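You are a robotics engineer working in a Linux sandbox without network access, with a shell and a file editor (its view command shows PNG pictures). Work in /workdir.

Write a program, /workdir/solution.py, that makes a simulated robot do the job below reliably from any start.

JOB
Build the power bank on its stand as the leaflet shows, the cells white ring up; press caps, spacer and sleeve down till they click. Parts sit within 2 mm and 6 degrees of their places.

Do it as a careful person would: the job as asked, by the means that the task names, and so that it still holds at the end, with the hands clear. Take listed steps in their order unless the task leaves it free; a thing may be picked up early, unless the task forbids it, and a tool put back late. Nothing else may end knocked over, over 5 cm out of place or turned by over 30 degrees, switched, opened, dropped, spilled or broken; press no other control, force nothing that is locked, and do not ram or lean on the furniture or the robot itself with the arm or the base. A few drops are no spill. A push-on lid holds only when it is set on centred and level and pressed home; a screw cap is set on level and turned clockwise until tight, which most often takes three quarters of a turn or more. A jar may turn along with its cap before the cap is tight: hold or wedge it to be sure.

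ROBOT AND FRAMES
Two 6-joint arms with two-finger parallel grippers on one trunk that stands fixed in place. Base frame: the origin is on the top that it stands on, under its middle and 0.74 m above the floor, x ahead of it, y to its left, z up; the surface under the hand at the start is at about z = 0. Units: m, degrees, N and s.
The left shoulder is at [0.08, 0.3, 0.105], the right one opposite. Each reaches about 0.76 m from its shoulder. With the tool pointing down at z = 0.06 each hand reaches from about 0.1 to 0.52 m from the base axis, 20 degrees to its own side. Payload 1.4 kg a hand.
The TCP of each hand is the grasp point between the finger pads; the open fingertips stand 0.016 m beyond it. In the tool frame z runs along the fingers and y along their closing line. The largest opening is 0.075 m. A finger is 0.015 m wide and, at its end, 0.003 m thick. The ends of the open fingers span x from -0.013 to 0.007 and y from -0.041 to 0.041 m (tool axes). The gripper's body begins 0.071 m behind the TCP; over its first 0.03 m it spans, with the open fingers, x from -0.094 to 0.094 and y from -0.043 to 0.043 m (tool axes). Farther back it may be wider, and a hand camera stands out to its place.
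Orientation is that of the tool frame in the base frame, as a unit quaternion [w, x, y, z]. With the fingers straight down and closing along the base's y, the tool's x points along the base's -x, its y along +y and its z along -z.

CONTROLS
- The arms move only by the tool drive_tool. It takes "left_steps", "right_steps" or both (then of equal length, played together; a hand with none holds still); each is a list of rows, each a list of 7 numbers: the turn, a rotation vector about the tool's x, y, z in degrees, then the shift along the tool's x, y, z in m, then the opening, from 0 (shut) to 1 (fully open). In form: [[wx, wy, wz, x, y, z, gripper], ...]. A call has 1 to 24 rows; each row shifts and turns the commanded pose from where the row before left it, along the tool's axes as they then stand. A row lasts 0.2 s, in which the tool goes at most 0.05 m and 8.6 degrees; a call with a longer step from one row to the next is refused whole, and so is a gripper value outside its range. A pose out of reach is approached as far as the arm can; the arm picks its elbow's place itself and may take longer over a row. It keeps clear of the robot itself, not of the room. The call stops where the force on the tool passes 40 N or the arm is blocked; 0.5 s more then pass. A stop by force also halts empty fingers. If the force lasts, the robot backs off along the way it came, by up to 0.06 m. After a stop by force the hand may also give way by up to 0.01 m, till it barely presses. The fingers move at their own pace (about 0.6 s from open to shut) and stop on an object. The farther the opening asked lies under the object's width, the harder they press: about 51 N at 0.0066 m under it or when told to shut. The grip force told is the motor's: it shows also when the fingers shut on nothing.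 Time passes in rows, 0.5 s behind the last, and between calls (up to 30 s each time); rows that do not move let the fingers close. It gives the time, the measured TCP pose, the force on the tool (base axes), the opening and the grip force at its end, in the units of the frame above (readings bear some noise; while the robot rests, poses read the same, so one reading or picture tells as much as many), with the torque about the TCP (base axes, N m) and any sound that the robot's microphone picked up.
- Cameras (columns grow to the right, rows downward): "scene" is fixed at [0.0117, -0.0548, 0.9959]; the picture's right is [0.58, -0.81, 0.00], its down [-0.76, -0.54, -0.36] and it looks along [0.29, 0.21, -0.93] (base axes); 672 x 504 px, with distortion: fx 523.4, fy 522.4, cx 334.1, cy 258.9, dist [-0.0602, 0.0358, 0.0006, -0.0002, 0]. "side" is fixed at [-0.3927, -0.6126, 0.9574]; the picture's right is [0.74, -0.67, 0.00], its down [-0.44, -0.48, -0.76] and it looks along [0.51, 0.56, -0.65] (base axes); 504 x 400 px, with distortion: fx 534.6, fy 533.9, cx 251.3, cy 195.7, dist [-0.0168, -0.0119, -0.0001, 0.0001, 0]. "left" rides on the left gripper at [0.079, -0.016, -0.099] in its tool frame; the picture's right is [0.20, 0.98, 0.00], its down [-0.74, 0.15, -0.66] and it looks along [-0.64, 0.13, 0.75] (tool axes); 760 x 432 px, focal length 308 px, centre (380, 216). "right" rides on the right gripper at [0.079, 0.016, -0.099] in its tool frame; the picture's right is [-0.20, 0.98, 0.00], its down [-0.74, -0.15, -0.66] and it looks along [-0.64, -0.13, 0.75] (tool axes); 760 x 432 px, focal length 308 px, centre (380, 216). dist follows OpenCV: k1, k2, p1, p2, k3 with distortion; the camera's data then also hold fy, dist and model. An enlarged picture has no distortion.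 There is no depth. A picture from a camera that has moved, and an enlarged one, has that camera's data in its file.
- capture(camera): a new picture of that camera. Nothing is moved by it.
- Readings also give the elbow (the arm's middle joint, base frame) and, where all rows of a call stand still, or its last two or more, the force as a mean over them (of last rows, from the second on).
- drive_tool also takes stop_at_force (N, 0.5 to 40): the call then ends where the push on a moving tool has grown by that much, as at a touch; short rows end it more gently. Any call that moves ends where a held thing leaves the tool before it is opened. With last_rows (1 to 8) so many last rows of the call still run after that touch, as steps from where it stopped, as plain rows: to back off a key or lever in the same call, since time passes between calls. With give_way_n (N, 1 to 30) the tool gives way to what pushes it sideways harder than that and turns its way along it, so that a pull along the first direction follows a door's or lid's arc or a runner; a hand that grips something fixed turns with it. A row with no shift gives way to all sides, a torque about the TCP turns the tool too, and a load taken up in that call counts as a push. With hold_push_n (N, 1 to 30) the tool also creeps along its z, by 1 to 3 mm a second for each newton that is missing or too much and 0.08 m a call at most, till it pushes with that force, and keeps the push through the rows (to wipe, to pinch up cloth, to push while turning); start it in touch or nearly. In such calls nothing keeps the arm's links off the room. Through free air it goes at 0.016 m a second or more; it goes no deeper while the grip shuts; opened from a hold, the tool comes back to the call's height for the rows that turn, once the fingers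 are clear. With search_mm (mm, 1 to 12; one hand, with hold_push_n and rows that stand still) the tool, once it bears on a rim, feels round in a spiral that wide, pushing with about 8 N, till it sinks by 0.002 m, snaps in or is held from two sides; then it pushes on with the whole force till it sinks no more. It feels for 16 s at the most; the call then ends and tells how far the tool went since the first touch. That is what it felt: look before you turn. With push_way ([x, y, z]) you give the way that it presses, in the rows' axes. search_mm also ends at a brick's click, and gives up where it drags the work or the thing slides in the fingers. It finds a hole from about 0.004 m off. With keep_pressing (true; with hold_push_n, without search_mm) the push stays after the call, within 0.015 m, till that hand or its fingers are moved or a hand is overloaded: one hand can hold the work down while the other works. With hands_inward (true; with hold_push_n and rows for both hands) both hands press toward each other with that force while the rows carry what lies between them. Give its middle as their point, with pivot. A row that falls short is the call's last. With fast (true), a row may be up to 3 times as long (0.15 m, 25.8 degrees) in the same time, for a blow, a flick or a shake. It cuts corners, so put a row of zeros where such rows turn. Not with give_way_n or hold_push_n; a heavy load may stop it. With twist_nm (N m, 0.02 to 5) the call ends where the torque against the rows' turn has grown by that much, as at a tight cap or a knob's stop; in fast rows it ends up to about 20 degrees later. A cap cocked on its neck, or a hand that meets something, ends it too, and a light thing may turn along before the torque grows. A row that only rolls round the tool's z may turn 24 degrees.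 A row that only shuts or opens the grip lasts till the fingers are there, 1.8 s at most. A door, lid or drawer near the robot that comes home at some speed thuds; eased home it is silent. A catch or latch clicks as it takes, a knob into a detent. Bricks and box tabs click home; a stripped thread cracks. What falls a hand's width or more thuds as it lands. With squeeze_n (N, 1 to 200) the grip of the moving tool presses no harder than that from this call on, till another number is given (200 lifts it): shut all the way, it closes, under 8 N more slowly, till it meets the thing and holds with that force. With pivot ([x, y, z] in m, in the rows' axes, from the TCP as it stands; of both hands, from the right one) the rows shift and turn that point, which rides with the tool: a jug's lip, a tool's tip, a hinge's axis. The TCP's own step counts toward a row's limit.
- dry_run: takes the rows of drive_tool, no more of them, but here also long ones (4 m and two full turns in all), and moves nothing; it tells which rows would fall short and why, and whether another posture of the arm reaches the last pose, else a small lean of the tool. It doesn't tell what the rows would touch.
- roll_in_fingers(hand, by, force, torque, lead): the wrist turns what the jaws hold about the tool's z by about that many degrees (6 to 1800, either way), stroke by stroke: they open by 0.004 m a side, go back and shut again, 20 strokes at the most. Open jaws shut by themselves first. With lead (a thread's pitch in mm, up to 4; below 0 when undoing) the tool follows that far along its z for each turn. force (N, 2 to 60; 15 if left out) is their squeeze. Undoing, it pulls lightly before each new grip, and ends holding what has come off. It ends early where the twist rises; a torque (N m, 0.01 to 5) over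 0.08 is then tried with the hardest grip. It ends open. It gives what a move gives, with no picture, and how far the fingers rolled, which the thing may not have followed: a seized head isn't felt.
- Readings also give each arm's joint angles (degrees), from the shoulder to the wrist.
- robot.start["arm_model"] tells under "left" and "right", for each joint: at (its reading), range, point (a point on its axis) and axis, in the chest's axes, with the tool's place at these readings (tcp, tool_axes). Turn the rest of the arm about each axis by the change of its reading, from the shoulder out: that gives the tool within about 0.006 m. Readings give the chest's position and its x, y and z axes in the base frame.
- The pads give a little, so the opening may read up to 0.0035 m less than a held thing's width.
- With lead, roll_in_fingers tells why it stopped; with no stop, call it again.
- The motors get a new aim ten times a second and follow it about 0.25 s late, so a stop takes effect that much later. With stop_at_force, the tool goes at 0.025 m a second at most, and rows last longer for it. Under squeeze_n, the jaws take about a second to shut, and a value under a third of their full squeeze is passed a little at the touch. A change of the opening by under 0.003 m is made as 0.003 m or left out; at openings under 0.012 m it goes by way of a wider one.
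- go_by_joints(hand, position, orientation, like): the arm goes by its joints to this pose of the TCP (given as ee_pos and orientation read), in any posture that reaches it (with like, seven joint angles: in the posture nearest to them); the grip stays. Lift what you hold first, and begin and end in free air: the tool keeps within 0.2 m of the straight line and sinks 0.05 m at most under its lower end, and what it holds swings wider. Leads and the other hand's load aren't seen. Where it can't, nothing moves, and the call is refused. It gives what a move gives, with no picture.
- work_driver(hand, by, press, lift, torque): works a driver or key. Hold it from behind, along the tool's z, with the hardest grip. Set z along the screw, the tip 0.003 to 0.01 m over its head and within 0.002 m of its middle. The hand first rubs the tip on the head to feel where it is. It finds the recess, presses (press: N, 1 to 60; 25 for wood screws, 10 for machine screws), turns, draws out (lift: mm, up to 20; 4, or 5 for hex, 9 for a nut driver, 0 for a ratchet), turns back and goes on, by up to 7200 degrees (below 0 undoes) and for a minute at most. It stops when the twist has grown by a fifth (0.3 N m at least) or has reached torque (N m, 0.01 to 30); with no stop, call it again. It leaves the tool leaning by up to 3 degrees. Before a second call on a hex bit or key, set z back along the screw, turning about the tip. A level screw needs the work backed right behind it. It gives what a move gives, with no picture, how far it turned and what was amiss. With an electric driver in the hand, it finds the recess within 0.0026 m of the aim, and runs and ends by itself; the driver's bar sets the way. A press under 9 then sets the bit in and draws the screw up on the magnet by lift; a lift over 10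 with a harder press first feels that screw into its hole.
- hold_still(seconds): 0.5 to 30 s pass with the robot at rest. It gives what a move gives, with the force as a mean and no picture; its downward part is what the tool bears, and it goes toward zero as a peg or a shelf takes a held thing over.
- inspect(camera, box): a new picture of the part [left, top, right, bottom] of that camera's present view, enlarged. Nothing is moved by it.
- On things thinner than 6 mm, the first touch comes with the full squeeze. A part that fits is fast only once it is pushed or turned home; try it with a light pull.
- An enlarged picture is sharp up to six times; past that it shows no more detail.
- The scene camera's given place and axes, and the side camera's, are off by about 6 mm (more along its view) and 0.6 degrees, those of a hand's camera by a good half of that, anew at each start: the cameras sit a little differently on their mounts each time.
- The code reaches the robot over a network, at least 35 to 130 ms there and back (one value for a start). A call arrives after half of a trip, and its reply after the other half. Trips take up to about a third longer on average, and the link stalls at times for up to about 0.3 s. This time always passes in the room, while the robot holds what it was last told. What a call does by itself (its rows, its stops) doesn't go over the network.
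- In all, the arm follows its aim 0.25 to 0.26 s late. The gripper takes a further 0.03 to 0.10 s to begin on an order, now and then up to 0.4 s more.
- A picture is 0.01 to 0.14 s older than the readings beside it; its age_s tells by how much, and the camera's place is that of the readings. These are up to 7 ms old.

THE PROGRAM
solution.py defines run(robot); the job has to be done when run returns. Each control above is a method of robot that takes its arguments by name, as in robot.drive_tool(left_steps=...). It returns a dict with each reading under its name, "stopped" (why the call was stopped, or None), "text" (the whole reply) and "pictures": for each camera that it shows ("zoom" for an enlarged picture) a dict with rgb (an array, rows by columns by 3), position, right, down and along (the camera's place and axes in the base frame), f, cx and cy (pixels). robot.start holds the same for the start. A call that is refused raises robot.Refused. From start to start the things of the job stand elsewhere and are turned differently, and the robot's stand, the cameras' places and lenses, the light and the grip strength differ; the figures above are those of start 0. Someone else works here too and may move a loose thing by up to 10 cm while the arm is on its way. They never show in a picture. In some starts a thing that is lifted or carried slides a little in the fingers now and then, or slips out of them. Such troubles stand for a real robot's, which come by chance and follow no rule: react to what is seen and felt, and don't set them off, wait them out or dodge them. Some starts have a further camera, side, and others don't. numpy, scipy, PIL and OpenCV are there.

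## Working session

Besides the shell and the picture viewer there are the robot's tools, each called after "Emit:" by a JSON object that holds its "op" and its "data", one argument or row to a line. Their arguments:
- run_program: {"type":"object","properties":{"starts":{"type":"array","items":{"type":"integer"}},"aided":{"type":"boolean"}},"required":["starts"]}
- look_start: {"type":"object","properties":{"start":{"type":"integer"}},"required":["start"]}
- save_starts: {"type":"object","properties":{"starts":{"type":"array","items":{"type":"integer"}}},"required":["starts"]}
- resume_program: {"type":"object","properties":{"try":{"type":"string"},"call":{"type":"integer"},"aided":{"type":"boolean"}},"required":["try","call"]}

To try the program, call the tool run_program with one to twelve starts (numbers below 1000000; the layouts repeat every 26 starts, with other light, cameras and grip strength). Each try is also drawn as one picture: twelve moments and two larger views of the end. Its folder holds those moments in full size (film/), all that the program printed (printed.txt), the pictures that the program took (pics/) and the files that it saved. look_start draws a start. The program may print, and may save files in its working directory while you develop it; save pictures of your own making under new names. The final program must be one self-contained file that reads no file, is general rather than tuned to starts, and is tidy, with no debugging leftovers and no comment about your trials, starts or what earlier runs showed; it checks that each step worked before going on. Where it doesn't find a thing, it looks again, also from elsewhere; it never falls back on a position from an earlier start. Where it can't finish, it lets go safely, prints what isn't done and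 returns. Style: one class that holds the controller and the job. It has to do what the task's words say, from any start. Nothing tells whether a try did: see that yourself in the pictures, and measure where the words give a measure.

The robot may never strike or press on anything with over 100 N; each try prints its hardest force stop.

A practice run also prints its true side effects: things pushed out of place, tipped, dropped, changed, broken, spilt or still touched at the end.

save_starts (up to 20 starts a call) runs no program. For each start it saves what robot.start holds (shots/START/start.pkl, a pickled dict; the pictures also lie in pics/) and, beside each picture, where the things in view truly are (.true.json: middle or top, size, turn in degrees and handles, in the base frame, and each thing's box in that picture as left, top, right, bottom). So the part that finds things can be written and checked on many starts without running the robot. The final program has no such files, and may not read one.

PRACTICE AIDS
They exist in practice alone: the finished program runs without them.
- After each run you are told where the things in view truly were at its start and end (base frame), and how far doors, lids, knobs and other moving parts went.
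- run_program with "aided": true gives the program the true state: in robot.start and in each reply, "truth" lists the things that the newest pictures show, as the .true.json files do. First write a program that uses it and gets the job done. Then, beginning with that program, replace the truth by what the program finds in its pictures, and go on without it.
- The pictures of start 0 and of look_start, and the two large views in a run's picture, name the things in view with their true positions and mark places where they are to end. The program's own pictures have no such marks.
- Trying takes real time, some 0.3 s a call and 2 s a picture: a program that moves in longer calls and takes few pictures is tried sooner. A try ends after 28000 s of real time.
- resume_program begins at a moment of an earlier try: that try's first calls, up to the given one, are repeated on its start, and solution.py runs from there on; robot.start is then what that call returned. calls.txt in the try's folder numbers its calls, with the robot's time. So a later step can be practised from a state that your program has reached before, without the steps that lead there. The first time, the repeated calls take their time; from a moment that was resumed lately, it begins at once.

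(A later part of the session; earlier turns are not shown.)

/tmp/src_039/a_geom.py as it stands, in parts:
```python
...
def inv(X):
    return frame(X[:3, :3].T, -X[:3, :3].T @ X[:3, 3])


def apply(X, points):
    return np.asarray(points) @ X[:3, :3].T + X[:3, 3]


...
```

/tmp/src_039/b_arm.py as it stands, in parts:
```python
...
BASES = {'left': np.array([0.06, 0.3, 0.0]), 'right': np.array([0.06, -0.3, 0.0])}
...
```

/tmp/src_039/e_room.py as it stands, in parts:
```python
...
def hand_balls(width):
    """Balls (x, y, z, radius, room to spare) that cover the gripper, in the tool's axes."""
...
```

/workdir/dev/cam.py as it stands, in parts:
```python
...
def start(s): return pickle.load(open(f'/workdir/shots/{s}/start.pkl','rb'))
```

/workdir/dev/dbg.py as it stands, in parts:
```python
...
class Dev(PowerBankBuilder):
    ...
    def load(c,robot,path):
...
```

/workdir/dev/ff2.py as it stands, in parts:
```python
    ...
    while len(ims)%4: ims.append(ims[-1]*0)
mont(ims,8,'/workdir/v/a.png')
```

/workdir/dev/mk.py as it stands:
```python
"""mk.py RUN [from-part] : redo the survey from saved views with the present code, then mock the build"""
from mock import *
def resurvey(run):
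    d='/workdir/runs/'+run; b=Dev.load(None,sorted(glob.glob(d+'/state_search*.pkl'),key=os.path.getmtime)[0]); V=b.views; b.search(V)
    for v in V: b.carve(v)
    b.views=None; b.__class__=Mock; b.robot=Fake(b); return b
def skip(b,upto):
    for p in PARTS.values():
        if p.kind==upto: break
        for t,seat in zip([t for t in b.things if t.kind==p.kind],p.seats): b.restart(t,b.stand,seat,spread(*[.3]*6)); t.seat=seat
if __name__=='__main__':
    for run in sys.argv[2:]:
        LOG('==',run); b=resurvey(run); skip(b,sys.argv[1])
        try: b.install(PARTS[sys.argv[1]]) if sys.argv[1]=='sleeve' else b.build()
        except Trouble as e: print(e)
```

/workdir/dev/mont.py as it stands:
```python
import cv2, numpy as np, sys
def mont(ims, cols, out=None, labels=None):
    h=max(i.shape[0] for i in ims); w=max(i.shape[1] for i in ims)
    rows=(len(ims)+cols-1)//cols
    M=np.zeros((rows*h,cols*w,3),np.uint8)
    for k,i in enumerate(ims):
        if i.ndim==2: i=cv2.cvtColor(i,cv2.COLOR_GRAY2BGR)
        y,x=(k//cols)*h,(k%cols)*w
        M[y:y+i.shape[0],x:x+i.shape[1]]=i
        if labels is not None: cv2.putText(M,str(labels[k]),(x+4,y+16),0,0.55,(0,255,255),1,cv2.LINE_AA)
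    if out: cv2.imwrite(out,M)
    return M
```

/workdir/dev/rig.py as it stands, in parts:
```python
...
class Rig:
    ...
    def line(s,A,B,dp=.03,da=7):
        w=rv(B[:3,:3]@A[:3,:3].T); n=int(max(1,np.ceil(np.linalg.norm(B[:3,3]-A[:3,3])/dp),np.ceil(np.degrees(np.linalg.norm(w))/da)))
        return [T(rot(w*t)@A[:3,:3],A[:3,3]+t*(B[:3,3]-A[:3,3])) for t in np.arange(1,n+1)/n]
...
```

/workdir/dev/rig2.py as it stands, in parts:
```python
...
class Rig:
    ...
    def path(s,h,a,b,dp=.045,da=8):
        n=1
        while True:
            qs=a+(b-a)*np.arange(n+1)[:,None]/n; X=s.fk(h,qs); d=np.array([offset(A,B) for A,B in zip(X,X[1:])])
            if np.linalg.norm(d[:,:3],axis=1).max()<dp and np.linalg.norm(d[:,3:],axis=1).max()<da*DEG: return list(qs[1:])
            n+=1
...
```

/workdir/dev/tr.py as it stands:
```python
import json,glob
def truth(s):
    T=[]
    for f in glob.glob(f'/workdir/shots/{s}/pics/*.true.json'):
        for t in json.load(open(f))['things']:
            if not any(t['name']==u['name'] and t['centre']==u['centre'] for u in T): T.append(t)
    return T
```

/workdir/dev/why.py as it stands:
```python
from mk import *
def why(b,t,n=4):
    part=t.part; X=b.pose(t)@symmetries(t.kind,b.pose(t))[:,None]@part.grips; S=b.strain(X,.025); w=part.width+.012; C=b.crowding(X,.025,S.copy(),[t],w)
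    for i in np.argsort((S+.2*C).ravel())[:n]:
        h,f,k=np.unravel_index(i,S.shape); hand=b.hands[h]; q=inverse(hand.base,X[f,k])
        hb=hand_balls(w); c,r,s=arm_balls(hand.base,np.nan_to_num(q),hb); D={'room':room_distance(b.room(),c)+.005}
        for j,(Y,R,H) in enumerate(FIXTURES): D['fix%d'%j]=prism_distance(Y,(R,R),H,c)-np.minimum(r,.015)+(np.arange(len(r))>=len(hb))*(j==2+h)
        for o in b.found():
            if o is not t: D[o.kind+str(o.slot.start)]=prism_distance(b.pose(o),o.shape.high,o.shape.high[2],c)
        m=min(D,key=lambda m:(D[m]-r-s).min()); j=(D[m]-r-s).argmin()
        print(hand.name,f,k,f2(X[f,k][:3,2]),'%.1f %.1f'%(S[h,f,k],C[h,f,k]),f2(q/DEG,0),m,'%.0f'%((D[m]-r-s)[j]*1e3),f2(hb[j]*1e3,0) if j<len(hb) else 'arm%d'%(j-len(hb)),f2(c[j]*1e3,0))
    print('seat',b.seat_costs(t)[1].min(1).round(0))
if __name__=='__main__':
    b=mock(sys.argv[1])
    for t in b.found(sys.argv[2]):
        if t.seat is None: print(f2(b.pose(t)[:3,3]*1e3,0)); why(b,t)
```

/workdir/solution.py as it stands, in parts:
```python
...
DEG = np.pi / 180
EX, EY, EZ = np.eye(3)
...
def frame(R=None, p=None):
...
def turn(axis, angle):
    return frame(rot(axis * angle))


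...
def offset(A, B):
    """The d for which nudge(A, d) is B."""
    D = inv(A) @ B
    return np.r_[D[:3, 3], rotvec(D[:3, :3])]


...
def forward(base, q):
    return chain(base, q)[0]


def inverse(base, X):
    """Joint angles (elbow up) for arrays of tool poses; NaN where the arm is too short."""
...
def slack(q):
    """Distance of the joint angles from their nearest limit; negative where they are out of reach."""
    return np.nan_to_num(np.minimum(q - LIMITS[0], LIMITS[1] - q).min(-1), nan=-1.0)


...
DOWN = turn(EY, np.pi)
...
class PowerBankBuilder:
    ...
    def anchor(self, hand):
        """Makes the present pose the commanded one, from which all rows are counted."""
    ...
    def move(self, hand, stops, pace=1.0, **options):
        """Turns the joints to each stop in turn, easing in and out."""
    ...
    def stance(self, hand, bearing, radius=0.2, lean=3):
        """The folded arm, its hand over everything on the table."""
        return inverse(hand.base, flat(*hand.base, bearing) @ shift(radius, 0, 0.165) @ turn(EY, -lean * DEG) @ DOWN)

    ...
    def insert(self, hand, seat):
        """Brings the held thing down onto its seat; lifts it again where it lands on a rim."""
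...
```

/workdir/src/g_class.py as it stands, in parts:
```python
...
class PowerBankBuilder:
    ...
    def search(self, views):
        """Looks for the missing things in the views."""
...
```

```bash
cd /workdir; export OMP_NUM_THREADS=1; ls runs | awk -F_ '{print $2}' | sort | uniq -c | tr '\n' ' '; echo; ls runs/*/state_search*.pkl | awk -F/ '{print $2}' | sort -u | tr '\n' ' '; echo; python3 dev/why.py runs/040_start6/state_survey.pkl "foot cap"
```

```text
     15 start0       3 start1       3 start10       1 start11       1 start12       1 start13       1 start14       4 start17       2 start19       1 start2       5 start21       4 start25       2 start26       1 start27       1 start28       1 start29       6 start3       1 start30       1 start31       1 start32       1 start33       1 start34       1 start35       1 start36       1 start37       3 start4       3 start5       1 start6       3 start7       6 start8       3 start9 
017_start0 017_start19 018_start0 020_start0 028_start0 029_start10 029_start21 029_start3 029_start7 032_start10 032_start21 032_start3 032_start7 033_start10 033_start21 033_start3 033_start7 034_start1 034_start17 034_start4 034_start9 035_start1 035_start17 035_start4 035_start9 036_start17 036_start4 036_start5 036_start9 039_start0 039_start11 039_start14 039_start5 040_start2 040_start3 040_start6 040_start8 
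[160 398 13]
left 0 2 [-0.06 -0.16 -0.98] 1.4 16.6 [53 -6 44 61 -3 -16] room -12 arm6 [215 509 179]
left 0 3 [-0.00 -0.00 -1.00] 1.4 62.4 [51 -17 50 56 -0 -19] fix2 -27 [79 12 -99 20 5] [122 328 131]
left 0 1 [-0.12 -0.32 -0.94] 1.8 110.8 [55 5 38 66 -5 -14] room -38 arm6 [222 535 156]
left 0 4 [0.06 0.16 -0.98] 1.9 116.8 [47 -28 56 53 4 -23] fix2 -39 [79 12 -99 20 5] [115 311 116]
seat [[155.   1.   0.   0.   0.   1.  16.  58.]
 [414. 172.   1.   0.   0.   1.   2.   3.]]
```

View /workdir/runs/040_start6/film.png

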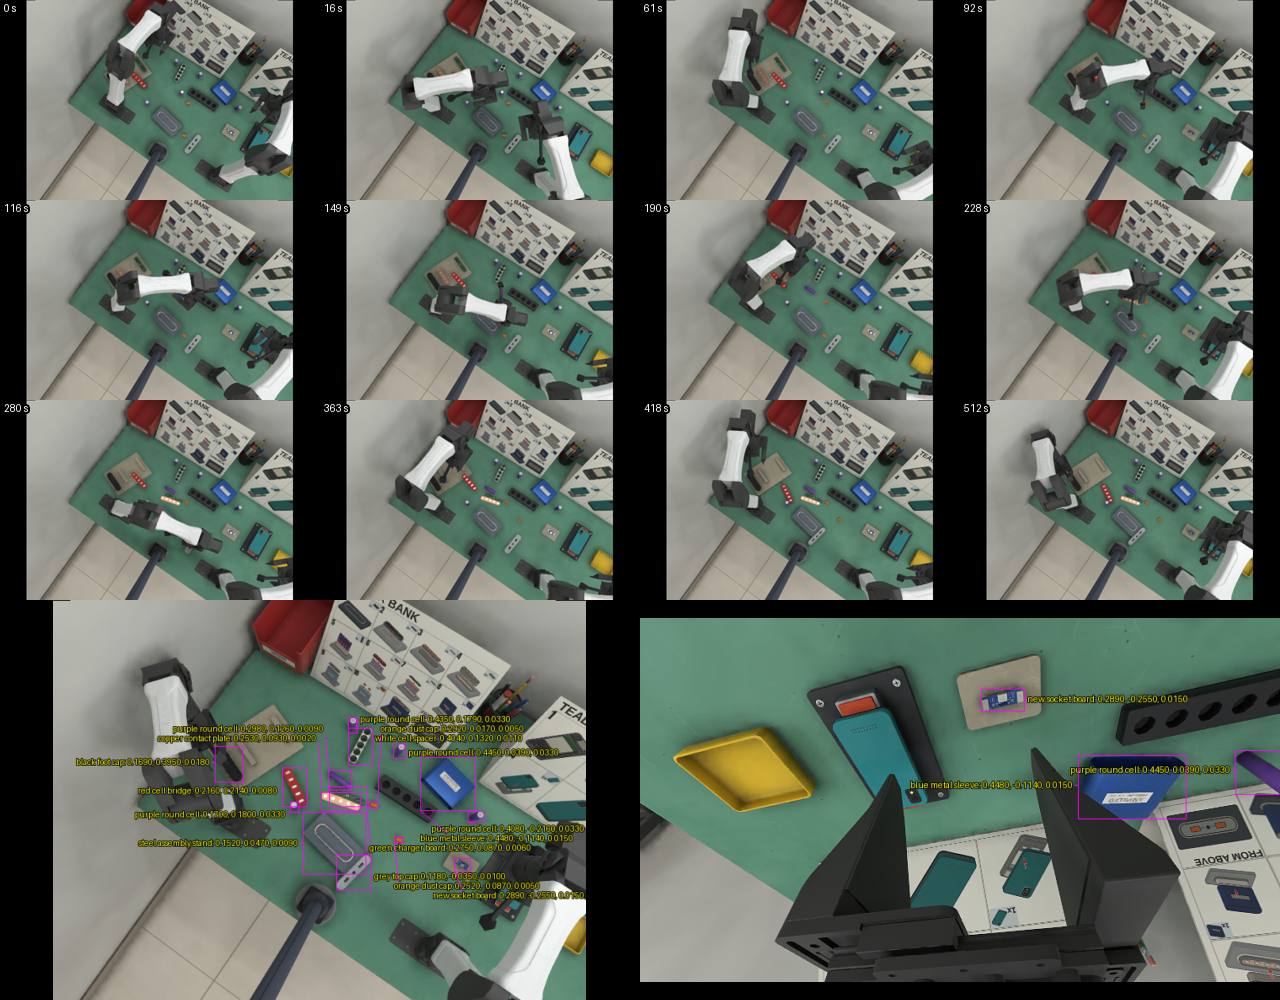

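```bash
cd /workdir; cat > dev/sol_dry.py <<'E'
import sys; sys.path.insert(0,'/workdir/dev')
from dbg import *
def rows(Xs): return [[*(d[3:]/DEG).tolist(),*d[:3].tolist(),.5] for d in (offset(A,B) for A,B in zip(Xs,Xs[1:]))]
def run(robot):
    b=Dev(robot); b.keep=False
    for h in b.hands:
        be=h.read[0]; b.anchor(h); b.move(h,[b.stance(h,be,.32,10),b.stance(h,be)])
    L,R=b.hands
    b.move(R,[b.stance(R,-60*DEG)])
    rng=np.random.default_rng(int(robot.start['left_ee_pos'][0]*1e4)); out=[]
    t0=time.time()
    while len(out)<450:
        pole=rng.random()<.4
        c=np.zeros(3) if pole else L.base
        a=(rng.uniform(-30,75) if pole else rng.uniform(-100,100))*DEG; u=np.array([np.cos(a),np.sin(a),0])
        z=rng.uniform(.015,.14); Rr=turn(EZ,a*(not pole)+rng.uniform(-116,116)*DEG-pole*1.2)@turn(EY,rng.uniform(-30,30)*DEG)@turn(EX,rng.normal(0,8)*DEG)@DOWN
        Xs=np.array([frame(p=c+u*r+EZ*z)@Rr for r in np.linspace(.21,.21-17*.009,18)])
        q=inverse(L.base,Xs); ok=slack(q)>2*DEG
        n=int(np.argmin(np.r_[ok,False]))
        if n<10: continue
        lead=list(forward(L.base,np.linspace(L.aim,q[0],7)))[:-1]
        r=robot.dry_run(left_steps=rows(lead+list(Xs[:n])))
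        out.append((pole,Xs[:n],r['text']))
        if len(out)<4: print(r.keys(),r['text'][:700])
    pickle.dump(out,open('dry.pkl','wb')); print(time.time()-t0)
E
cp dev/sol_dry.py solution.py
```

```text
(no output)
```

Emit:
{"op": "run_program", "data": {
  "starts": [0,1]
}}

```text
start 0: the program ran to its end; ended at 48 s after 455 calls; force stops 0; side effects: none; picture: runs/042_start0/film.png
truly, at the start (base frame, m): steel assembly stand middle [0.276, 0.114, 0.009], turned -171.0 degrees; copper contact plate middle [0.26, 0.334, 0.015], turned -116.0 degrees; purple round cell middle [0.047, 0.105, 0.033], turned 92.0 degrees; purple round cell middle [0.416, -0.122, 0.033], turned -12.0 degrees; purple round cell middle [0.447, 0.064, 0.033], turned 91.0 degrees; purple round cell middle [0.386, 0.137, 0.033], turned 151.0 degrees; purple round cell middle [0.454, 0.113, 0.033], turned 128.0 degrees; red cell bridge middle [0.466, 0.3, 0.008], turned -89.0 degrees; green charger board middle [0.361, 0.285, 0.018], turned -116.0 degrees; black foot cap middle [0.21, 0.358, 0.018], turned -116.0 degrees; white cell spacer middle [0.112, -0.001, 0.011], turned -58.0 degrees; blue metal sleeve middle [0.455, -0.024, 0.043], turned -94.0 degrees; grey top cap middle [0.205, -0.016, 0.004], turned -119.0 degrees; orange dust cap middle [0.258, -0.11, 0.005], turned 24.0 degrees; orange dust cap middle [0.125, 0.169, 0.005], turned -95.0 degrees; teal phone back middle [0.324, -0.39, 0.031], turned -90.0 degrees
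truly, at the end (base frame, m): steel assembly stand middle [0.276, 0.114, 0.009], turned -171.0 degrees; copper contact plate middle [0.26, 0.334, 0.015], turned -116.0 degrees; purple round cell middle [0.047, 0.105, 0.033], turned 92.0 degrees; purple round cell middle [0.416, -0.122, 0.033], turned -12.0 degrees; purple round cell middle [0.447, 0.064, 0.033], turned 91.0 degrees; purple round cell middle [0.386, 0.137, 0.033], turned 151.0 degrees; purple round cell middle [0.454, 0.113, 0.033], turned 128.0 degrees; red cell bridge middle [0.466, 0.3, 0.008], turned -89.0 degrees; green charger board middle [0.361, 0.285, 0.018], turned -116.0 degrees; black foot cap middle [0.21, 0.358, 0.018], turned -116.0 degrees; white cell spacer middle [0.112, -0.001, 0.011], turned -58.0 degrees; blue metal sleeve middle [0.455, -0.024, 0.043], turned -94.0 degrees; grey top cap middle [0.205, -0.016, 0.004], turned -119.0 degrees; orange dust cap middle [0.258, -0.11, 0.005], turned 24.0 degrees; orange dust cap middle [0.125, 0.169, 0.005], turned -95.0 degrees; long parts board middle [0.285, 0.321, 0.007], turned -116.0 degrees
dict_keys(['stopped', 'text', 'left hand would fall short', 'pictures']) left hand would fall short: row 16, 17, 18, 19, 20, 21, 22, 23 (row 16: the arm would meet the robot's body; short by 0.008 m and 0.0 degrees; no clear posture reaches the last pose from here)
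dict_keys(['stopped', 'text', 'left hand would fall short', 'pictures']) left hand would fall short: row 20, 21, 22, 23 (row 20: the arm would meet the robot's body; short by 0.006 m and 0.0 degrees; no clear posture reaches the last pose from here)
dict_keys(['stopped', 'text', 'left hand would fall short', 'pictures']) left hand would fall short: row 20, 21, 22, 23 (row 20: the arm would meet the robot's body; short by 0.004 m and 0.0 degrees; no clear posture reaches the last pose from here; it does with the tool turned by [-10.0, 11.0, -2.0] degrees about the base axes)
72.82097101211548

start 1: the program ran to its end; ended at 31 s after 455 calls; force stops 0; side effects: none; picture: runs/042_start1/film.png
truly, at the start (base frame, m): steel assembly stand middle [0.281, 0.144, 0.009], turned 89.0 degrees; copper contact plate middle [0.244, 0.339, 0.015], turned -101.0 degrees; purple round cell middle [0.206, 0.196, 0.033], turned 35.0 degrees; purple round cell middle [0.276, -0.154, 0.033], turned -83.0 degrees; purple round cell middle [0.242, -0.079, 0.033], turned 174.0 degrees; purple round cell middle [0.368, 0.077, 0.033], turned 75.0 degrees; purple round cell middle [0.297, -0.052, 0.033], turned -24.0 degrees; red cell bridge middle [0.444, 0.143, 0.008], turned 62.0 degrees; green charger board middle [0.354, 0.319, 0.018], turned -101.0 degrees; black foot cap middle [0.189, 0.35, 0.018], turned -101.0 degrees; white cell spacer middle [0.441, -0.136, 0.011], turned -135.0 degrees; blue metal sleeve middle [0.17, -0.16, 0.015], turned 4.0 degrees; grey top cap middle [0.189, 0.002, 0.004], turned 163.0 degrees; orange dust cap middle [0.109, 0.181, 0.005], turned 170.0 degrees; orange dust cap middle [0.133, -0.069, 0.005], turned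 -91.0 degrees; teal phone back middle [0.324, -0.39, 0.031], turned -90.0 degrees
truly, at the end (base frame, m): steel assembly stand middle [0.281, 0.144, 0.009], turned 89.0 degrees; copper contact plate middle [0.244, 0.339, 0.015], turned -101.0 degrees; purple round cell middle [0.206, 0.196, 0.033], turned 35.0 degrees; purple round cell middle [0.276, -0.154, 0.033], turned -83.0 degrees; purple round cell middle [0.242, -0.079, 0.033], turned 174.0 degrees; purple round cell middle [0.368, 0.077, 0.033], turned 75.0 degrees; purple round cell middle [0.297, -0.052, 0.033], turned -24.0 degrees; red cell bridge middle [0.444, 0.143, 0.008], turned 62.0 degrees; green charger board middle [0.354, 0.319, 0.018], turned -101.0 degrees; black foot cap middle [0.189, 0.35, 0.018], turned -101.0 degrees; white cell spacer middle [0.441, -0.136, 0.011], turned -135.0 degrees; blue metal sleeve middle [0.17, -0.16, 0.015], turned 4.0 degrees; grey top cap middle [0.189, 0.002, 0.004], turned 163.0 degrees; orange dust cap middle [0.109, 0.181, 0.005], turned 170.0 degrees; orange dust cap middle [0.133, -0.069, 0.005], turned -91.0 degrees; long parts board middle [0.271, 0.334, 0.007], turned -101.0 degrees
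dict_keys(['stopped', 'text', 'left hand would fall short', 'pictures']) left hand would fall short: row 21, 22, 23 (row 21: the arm would meet the robot's body; short by 0.004 m and 0.0 degrees; no clear posture reaches the last pose from here)
dict_keys(['stopped', 'text', 'left hand would fall short', 'pictures']) left hand would fall short: row 6, 7, 11, 12, 13, 14, 15, 16, 17, 18, 19, 20, 21, 22 (row 6: the arm would meet the robot's body; short by 0.007 m and 4.0 degrees; no clear posture reaches the last pose from here)
dict_keys(['stopped', 'text', 'left hand would fall short', 'pictures']) left hand would fall short: row 16, 17, 18, 19, 20, 21, 22, 23 (row 16: the arm would meet the robot's body; short by 0.009 m and 0.0 degrees; no clear posture reaches the last pose from here)
65.80142831802368
```

```bash
cd /workdir; export OMP_NUM_THREADS=1; cat > dev/fitdry.py <<'E'
from lib import *
import re
import matplotlib; matplotlib.use('Agg'); import matplotlib.pyplot as plt
D=[d for f in glob.glob('/workdir/runs/042_*/dry.pkl') for d in pickle.load(open(f,'rb'))]
B={0:[],1:[]}; FREE={0:[],1:[]}; odd=0
for pole,Xs,t in D:
    m=re.search(r'\(row (\d+): ([^;]*); short by ([\d.]+) m',t)
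    if not m: FREE[int(pole)]+=list(Xs); continue
    k=int(m[1])-7
    if k<1 or 'body' not in m[2]: odd+=1; continue
    f=1-float(m[3])/.009; X=Xs[k-1].copy(); X[:3,3]+=(Xs[k][:3,3]-X[:3,3])*np.clip(f,0,1); B[int(pole)].append(X); FREE[int(pole)]+=list(Xs[:k])
B={k:np.array(v) for k,v in B.items()}; FREE={k:np.array(v) for k,v in FREE.items()}
if __name__=='__main__':
    print(odd,len(B[0]),len(B[1]),D[0][2][:60])
    fig,ax=plt.subplots(2,2,figsize=(13,11))
    for p in (0,1):
        c=np.zeros(3) if p else BASES['left']; X=B[p]
        # where the axis pierces the tool's xy plane at the camera's depth
        P=[]
        for Y in X:
            a=apply(inv(Y),c); d=Y[2,:3]; P.append(a+d*((-.08-a[2])/d[2]))
        P=np.array(P)*1e3
        s=ax[p,0].scatter(P[:,0],P[:,1],c=X[:,2,3]*1e3,s=12,cmap='jet'); ax[p,0].set_aspect(1); ax[p,0].grid(); plt.colorbar(s)
        cam=np.array([apply(Y,[.079,-.016,-.099]) for Y in X])-c
        s=ax[p,1].scatter(np.hypot(cam[:,0],cam[:,1])*1e3,cam[:,2]*1e3,c=P[:,1],s=12,cmap='jet'); ax[p,1].grid()
    plt.tight_layout(); plt.savefig('/workdir/v/a.png',dpi=80)
E
python3 dev/fitdry.py
```

```text
Traceback (most recent call last):
  File "/workdir/dev/fitdry.py", line 3, in <module>
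    import matplotlib; matplotlib.use('Agg'); import matplotlib.pyplot as plt
    ^^^^^^^^^^^^^^^^^
ModuleNotFoundError: No module named 'matplotlib'
```

```bash
cd /workdir; export OMP_NUM_THREADS=1; python3 - <<'E'
s=open('dev/fitdry.py').read()
s=s.replace("import matplotlib; matplotlib.use('Agg'); import matplotlib.pyplot as plt\n","from plot import scatter\n")
s=s[:s.index("    fig,ax=")]+'''    ims=[]
    for p in (0,1):
        c=np.zeros(3) if p else BASES['left']; X=B[p]
        P=[]
        for Y in X:
            a=apply(inv(Y),c); d=Y[2,:3]; P.append(a+d*((-.08-a[2])/d[2]))
        P=np.array(P)*1e3
        cam=np.array([apply(Y,[.079,-.016,-.099]) for Y in X])-c
        ims.append(np.hstack([scatter(P[:,0],P[:,1],X[:,2,3],(-160,220),(-190,190),20),scatter(np.hypot(cam[:,0],cam[:,1])*1e3,cam[:,2]*1e3,P[:,1],(0,280),(0,280),20)]))
    cv2.imwrite('/workdir/v/a.png',np.vstack(ims))
'''
open('dev/fitdry.py','w').write(s)
open('dev/plot.py','w').write('''import numpy as np,cv2
def scatter(x,y,c,xr,yr,step,S=500):
    im=np.full((S,S,3),255,np.uint8); f=lambda x,y:(int((x-xr[0])/(xr[1]-xr[0])*S),int(S-(y-yr[0])/(yr[1]-yr[0])*S))
    for g in np.arange(xr[0],xr[1],step): cv2.line(im,f(g,yr[0]),f(g,yr[1]),(0,0,0) if g==0 else (225,)*3); cv2.putText(im,'%g'%g,(f(g,0)[0]-8,S-4),0,.28,(0,0,0))
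    for g in np.arange(np.ceil(yr[0]/step)*step,yr[1],step): cv2.line(im,f(xr[0],g),f(xr[1],g),(0,0,0) if g==0 else (225,)*3); cv2.putText(im,'%g'%g,(2,f(0,g)[1]+3),0,.28,(0,0,0))
    c=np.asarray(c,float); col=cv2.applyColorMap(((c-c.min())/(np.ptp(c)+1e-9)*255).astype(np.uint8),cv2.COLORMAP_JET)[:,0]
    for a,b,k in zip(x,y,col): cv2.circle(im,f(a,b),2,k.tolist(),-1)
    return im
''')
E
python3 dev/fitdry.py
```

```text
72 436 256 left hand would fall short: row 21, 22, 23 (row 21: the arm 
```

View /workdir/v/a.png

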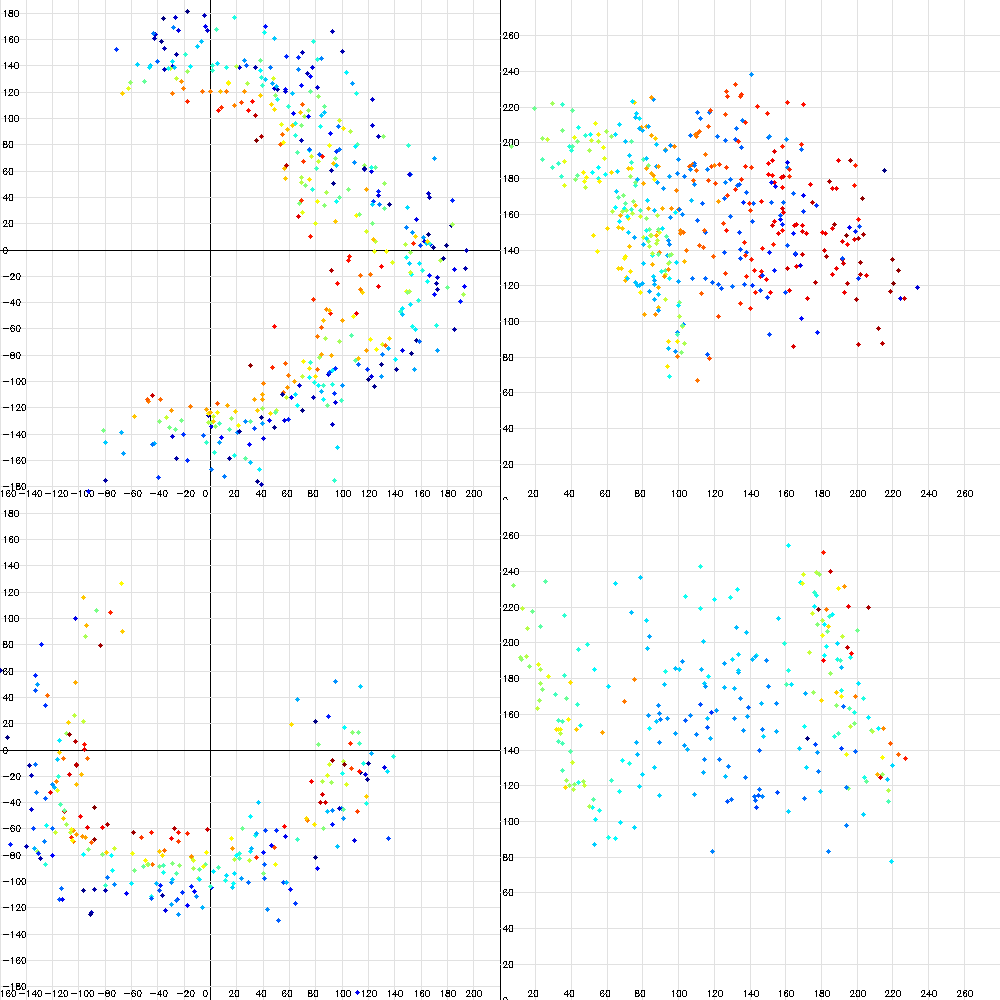

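```bash
cd /workdir; export OMP_NUM_THREADS=1; cat > dev/fitdry2.py <<'E'
from fitdry import *
ims=[]
for p in (0,1):
    c=np.zeros(3) if p else BASES['left']; X=B[p]; T=(X[:,:3,3]-c)*1e3
    r=np.hypot(T[:,0],T[:,1]); q=inverse(BASES['left'],X)
    ims.append(np.hstack([scatter(T[:,0],T[:,1],T[:,2],(-100,320),(-210,210),20),scatter(r,T[:,2],np.abs(q[:,5]),(0,240),(0,240),20)]))
cv2.imwrite('/workdir/v/a.png',np.vstack(ims))
E
python3 dev/fitdry2.py
```

```text
(no output)
```

View /workdir/v/a.png

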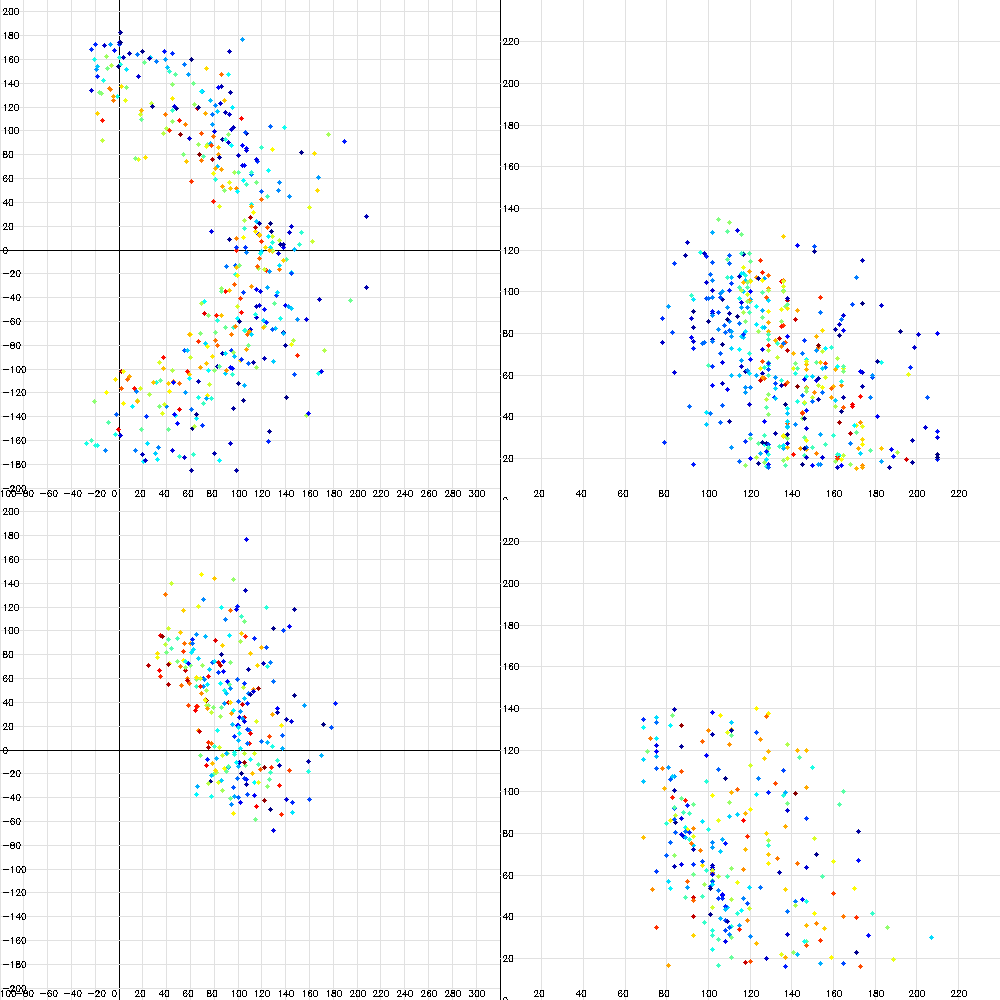

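```bash
cd /workdir; export OMP_NUM_THREADS=1; cat > dev/fitdry3.py <<'E'
from fitdry import *
from scipy.optimize import least_squares
hb=hand_balls(.0375)
def cen(X): return hb[:,:3]@np.swapaxes(X[:,:3,:3],1,2)+X[:,None,:3,3]
def taper(p,a0,b0,a1,b1,h,x0=0):
    x,y,z=np.abs(p[...,0]-x0),np.abs(p[...,1]),p[...,2]
    dx=(x-a0-(a1-a0)*z/h)/np.hypot(1,(a1-a0)/h); dy=(y-b0-(b1-b0)*z/h)/np.hypot(1,(b1-b0)/h); dz=z-h
    D=np.stack([dx,dy,dz]); return np.linalg.norm(np.maximum(D,0),axis=0)+np.minimum(D.max(0),0)
def cone(p,r0,r1,h):
    D=np.stack([(np.hypot(p[...,0],p[...,1])-r0-(r1-r0)*p[...,2]/h)/np.hypot(1,(r1-r0)/h),p[...,2]-h]); return np.linalg.norm(np.maximum(D,0),axis=0)+np.minimum(D.max(0),0)
for p,fn,x0 in ((0,lambda C,v:np.minimum(taper(C,*v[:5]),cone(C,*v[5:8]))-v[8],[.04,.1,.04,.04,.07,.05,.05,.14,.02]),(1,lambda C,v:cone(C,*v[:3]),[.08,.02,.14])):
    c=np.zeros(3) if p else BASES['left']; C=cen(B[p])-c; F=cen(FREE[p][::3])-c
    res=lambda v:np.r_[(fn(C,v)-hb[:,3]).min(1),np.minimum((fn(F,v)-hb[:,3]).min(1),0)]*1e3
    s=least_squares(res,x0,loss='soft_l1',f_scale=3,x_scale=.01); r=res(s.x); n=len(C)
    print(p,s.x*1e3,np.percentile(r[:n],[1,5,25,50,75,95,99]).round(0),np.percentile(r[n:],[0,1,5]).round(0))
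    j=(fn(C,s.x)-hb[:,3]).argmin(1)
    for k in np.unique(j):
        if (j==k).sum()>5: print('  ',hb[k]*1e3,(j==k).sum(),np.percentile(r[:n][j==k],[10,50,90]).round(0))
E
python3 dev/fitdry3.py
```

```text
0 [   93.903  3132.529  7365.217 -5057.448    30.151  -266.609    85.842   109.119    -6.733] [-11.  -7.  -2.   1.   5.  11.  15.] [-13.  -7.  -2.]
   [ 4.   20.15 14.5   1.5   0.  ] 10 [-0.  4.  9.]
   [ 4.   21.75 -3.    3.    0.  ] 6 [ 6.  8. 14.]
   [  1.    24.75 -16.     6.     1.  ] 11 [3. 4. 7.]
   [-24.    29.75 -32.    11.     3.  ] 6 [1. 1. 4.]
   [ -3.    29.75 -32.    11.     3.  ] 30 [-2.  2.  6.]
   [ -8.    32.75 -50.    14.     4.  ] 25 [-3.  0.  5.]
   [ -3.   -20.15  14.5    1.5    0.  ] 8 [-0.  0.  1.]
   [  4.   -21.75  -3.     3.     0.  ] 10 [ 6.  8. 15.]
   [-14.   -24.75 -16.     6.     1.  ] 6 [4. 5. 7.]
   [  1.   -24.75 -16.     6.     1.  ] 11 [ 4.  7. 15.]
   [-24.   -29.75 -32.    11.     3.  ] 9 [1. 2. 4.]
   [ -3.   -29.75 -32.    11.     3.  ] 24 [-1.  3. 11.]
   [ -8.   -32.75 -50.    14.     4.  ] 16 [-0.  4. 13.]
   [-44. -27. -64.  18.   5.] 7 [-2. -1.  3.]
   [-44.  27. -64.  18.   5.] 7 [-0.  1.  5.]
   [-11. -27. -64.  18.   5.] 23 [-3.  2.  8.]
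   [-11.   0. -64.  18.   5.] 6 [-1.  2.  8.]
   [-11.  27. -64.  18.   5.] 29 [-5. -1.  3.]
   [ 79. -12. -99.  20.   5.] 18 [-10.  -5.   4.]
   [ 79.  12. -99.  20.   5.] 18 [-10.  -3.   3.]
   [ 50.   0. -90.  16.   5.] 6 [-9. -4. -1.]
   [ 20.   0. -85.  16.   5.] 14 [-3.  2.  4.]
   [ -44.    0. -100.   30.    6.] 61 [-8. -3.  3.]
   [ -44.    0. -135.   30.    6.] 11 [-3. -1.  1.]
1 [  96.616 -904.077 1835.384] [-17. -13.  -3.   3.   8.  20.  35.] [-42. -17.  -1.]
   [-80.    32.75 -50.    14.     4.  ] 19 [-13.   1.  31.]
   [ -3.   -20.15  14.5    1.5    0.  ] 29 [ 1.  6. 12.]
   [  4.   -20.15  14.5    1.5    0.  ] 41 [-2.  5. 10.]
   [-45.   -29.75 -32.    11.     3.  ] 11 [ 3.  6. 11.]
   [-24.   -29.75 -32.    11.     3.  ] 8 [ 5.  8. 11.]
   [ -3.   -29.75 -32.    11.     3.  ] 12 [ 5.  8. 12.]
   [-80.   -32.75 -50.    14.     4.  ] 64 [-11.   2.  11.]
   [-77.   0. -64.  18.   5.] 12 [-9. -1. 20.]
   [ 79. -12. -99.  20.   5.] 41 [-10.  -2.  18.]
   [ 79.  12. -99.  20.   5.] 8 [-26.  -7.  -2.]
```

```bash
cd /workdir; export OMP_NUM_THREADS=1; cat > dev/fitdry4.py <<'E'
from fitdry import *
from scipy.optimize import least_squares
hb=hand_balls(.0375)
def cen(X,b): return b[:,:3]@np.swapaxes(X[:,:3,:3],1,2)+X[:,None,:3,3]
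def seg(p,a,b,r):
    a,b=np.array(a),np.array(b); t=np.clip((p-a)@(b-a)/((b-a)@(b-a)+1e-12),0,1); return np.linalg.norm(p-a-t[...,None]*(b-a),axis=-1)-r
def body(C,v): return np.minimum(seg(C,[v[0],v[1],v[2]],[v[0],-v[1],v[2]],v[3]),seg(C,[0,0,0],[0,0,v[4]],v[5]))
def pole(C,v): return seg(C,[v[0],0,0],[v[0],0,v[1]],v[2])
for p,fn,x0 in ((0,body,[0,.05,.03,.08,.1,.06]),(1,pole,[0,.03,.09])):
    c=np.zeros(3) if p else BASES['left']; C=cen(B[p],hb)-c; F=cen(FREE[p][::3],hb)-c
    res=lambda v:np.r_[(fn(C,v)-hb[:,3]).min(1),np.minimum((fn(F,v)-hb[:,3]).min(1),0)]*1e3
    s=least_squares(res,x0,loss='soft_l1',f_scale=3,x_scale=.01); r=res(s.x); n=len(C)
    print(p,s.x*1e3,np.percentile(r[:n],[1,5,25,50,75,95,99]).round(0),np.percentile(r[n:],[0,1,5]).round(0))
    j=(fn(C,s.x)-hb[:,3]).argmin(1)
    for k in np.unique(j):
        if (j==k).sum()>12: print('  ',hb[k]*1e3,(j==k).sum(),np.percentile(r[:n][j==k],[10,50,90]).round(0))
    # free tool balls
    for init in ([(0,0,-5,25),(-20,0,-55,50),(-60,0,-60,45),(75,-16,-99,20),(-44,0,-115,35)],):
        v0=np.r_[s.x,np.ravel(init)*1e-3]; m=len(x0)
        def res2(v):
            b=v[m:].reshape(-1,4); return np.r_[(fn(cen(B[p],b)-c,v)-b[:,3]).min(1),np.minimum((fn(cen(FREE[p][::3],b)-c,v)-b[:,3]).min(1),0),(v-v0)*.1]*1e3
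        s2=least_squares(res2,v0,loss='soft_l1',f_scale=3,x_scale=.01); r=res2(s2.x)
        print(' free',s2.x[:m]*1e3,(s2.x[m:].reshape(-1,4)*1e3).round(0).tolist(),np.percentile(r[:n],[1,5,25,50,75,95,99]).round(0))
E
python3 dev/fitdry4.py
```

```text
0 [ 15.113 101.403  32.643  39.244  66.456  90.027] [-35. -22.  -4.   3.   9.  15.  21.] [-42. -21.  -4.]
   [ 4.   20.15 14.5   1.5   0.  ] 59 [-19.   1.  13.]
   [ 5.   20.75  6.    2.    0.  ] 19 [-14.   2.   9.]
   [ -3.    29.75 -32.    11.     3.  ] 39 [-1.  4. 13.]
   [  4.   -20.15  14.5    1.5    0.  ] 62 [-6.  2.  9.]
   [  5.   -20.75   6.     2.     0.  ] 17 [ 0.  8. 15.]
   [ -3.   -29.75 -32.    11.     3.  ] 29 [-3.  7. 13.]
   [ 79. -12. -99.  20.   5.] 56 [-10.   3.  13.]
   [ 79.  12. -99.  20.   5.] 50 [-35. -17.   4.]
 free [ 9.658 88.979 39.18  40.771 88.434 82.292] [[-1.0, -25.0, -7.0, 15.0], [-32.0, 1.0, -56.0, 60.0], [-66.0, -1.0, -72.0, 62.0], [108.0, -23.0, -87.0, -8.0], [-44.0, 0.0, -115.0, 35.0]] [-17. -11.  -3.   1.   5.  15.  23.]
1 [ 3.327 71.907 57.581] [-23. -16.  -3.   2.  13.  31.  52.] [-33. -14.  -1.]
   [-80.    32.75 -50.    14.     4.  ] 17 [-15.   3.  27.]
   [ -3.   -20.15  14.5    1.5    0.  ] 15 [-1.  5. 17.]
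   [  4.   -20.15  14.5    1.5    0.  ] 15 [-1. 12. 46.]
   [-45.   -29.75 -32.    11.     3.  ] 15 [-4.  3. 29.]
   [ -3.   -29.75 -32.    11.     3.  ] 29 [-6.  4. 16.]
   [-80.   -32.75 -50.    14.     4.  ] 42 [-17.  -3.  19.]
   [ -8.   -32.75 -50.    14.     4.  ] 16 [-3.  2.  4.]
   [ 79. -12. -99.  20.   5.] 32 [-17.  -4.  27.]
 free [-24.617  92.614  50.594] [[5.0, -15.0, -11.0, 42.0], [-66.0, -39.0, -19.0, 19.0], [-38.0, -2.0, -98.0, 83.0], [113.0, -18.0, -62.0, -9.0], [-44.0, 0.0, -115.0, 35.0]] [-18. -12.  -3.   2.  10.  24.  34.]
```

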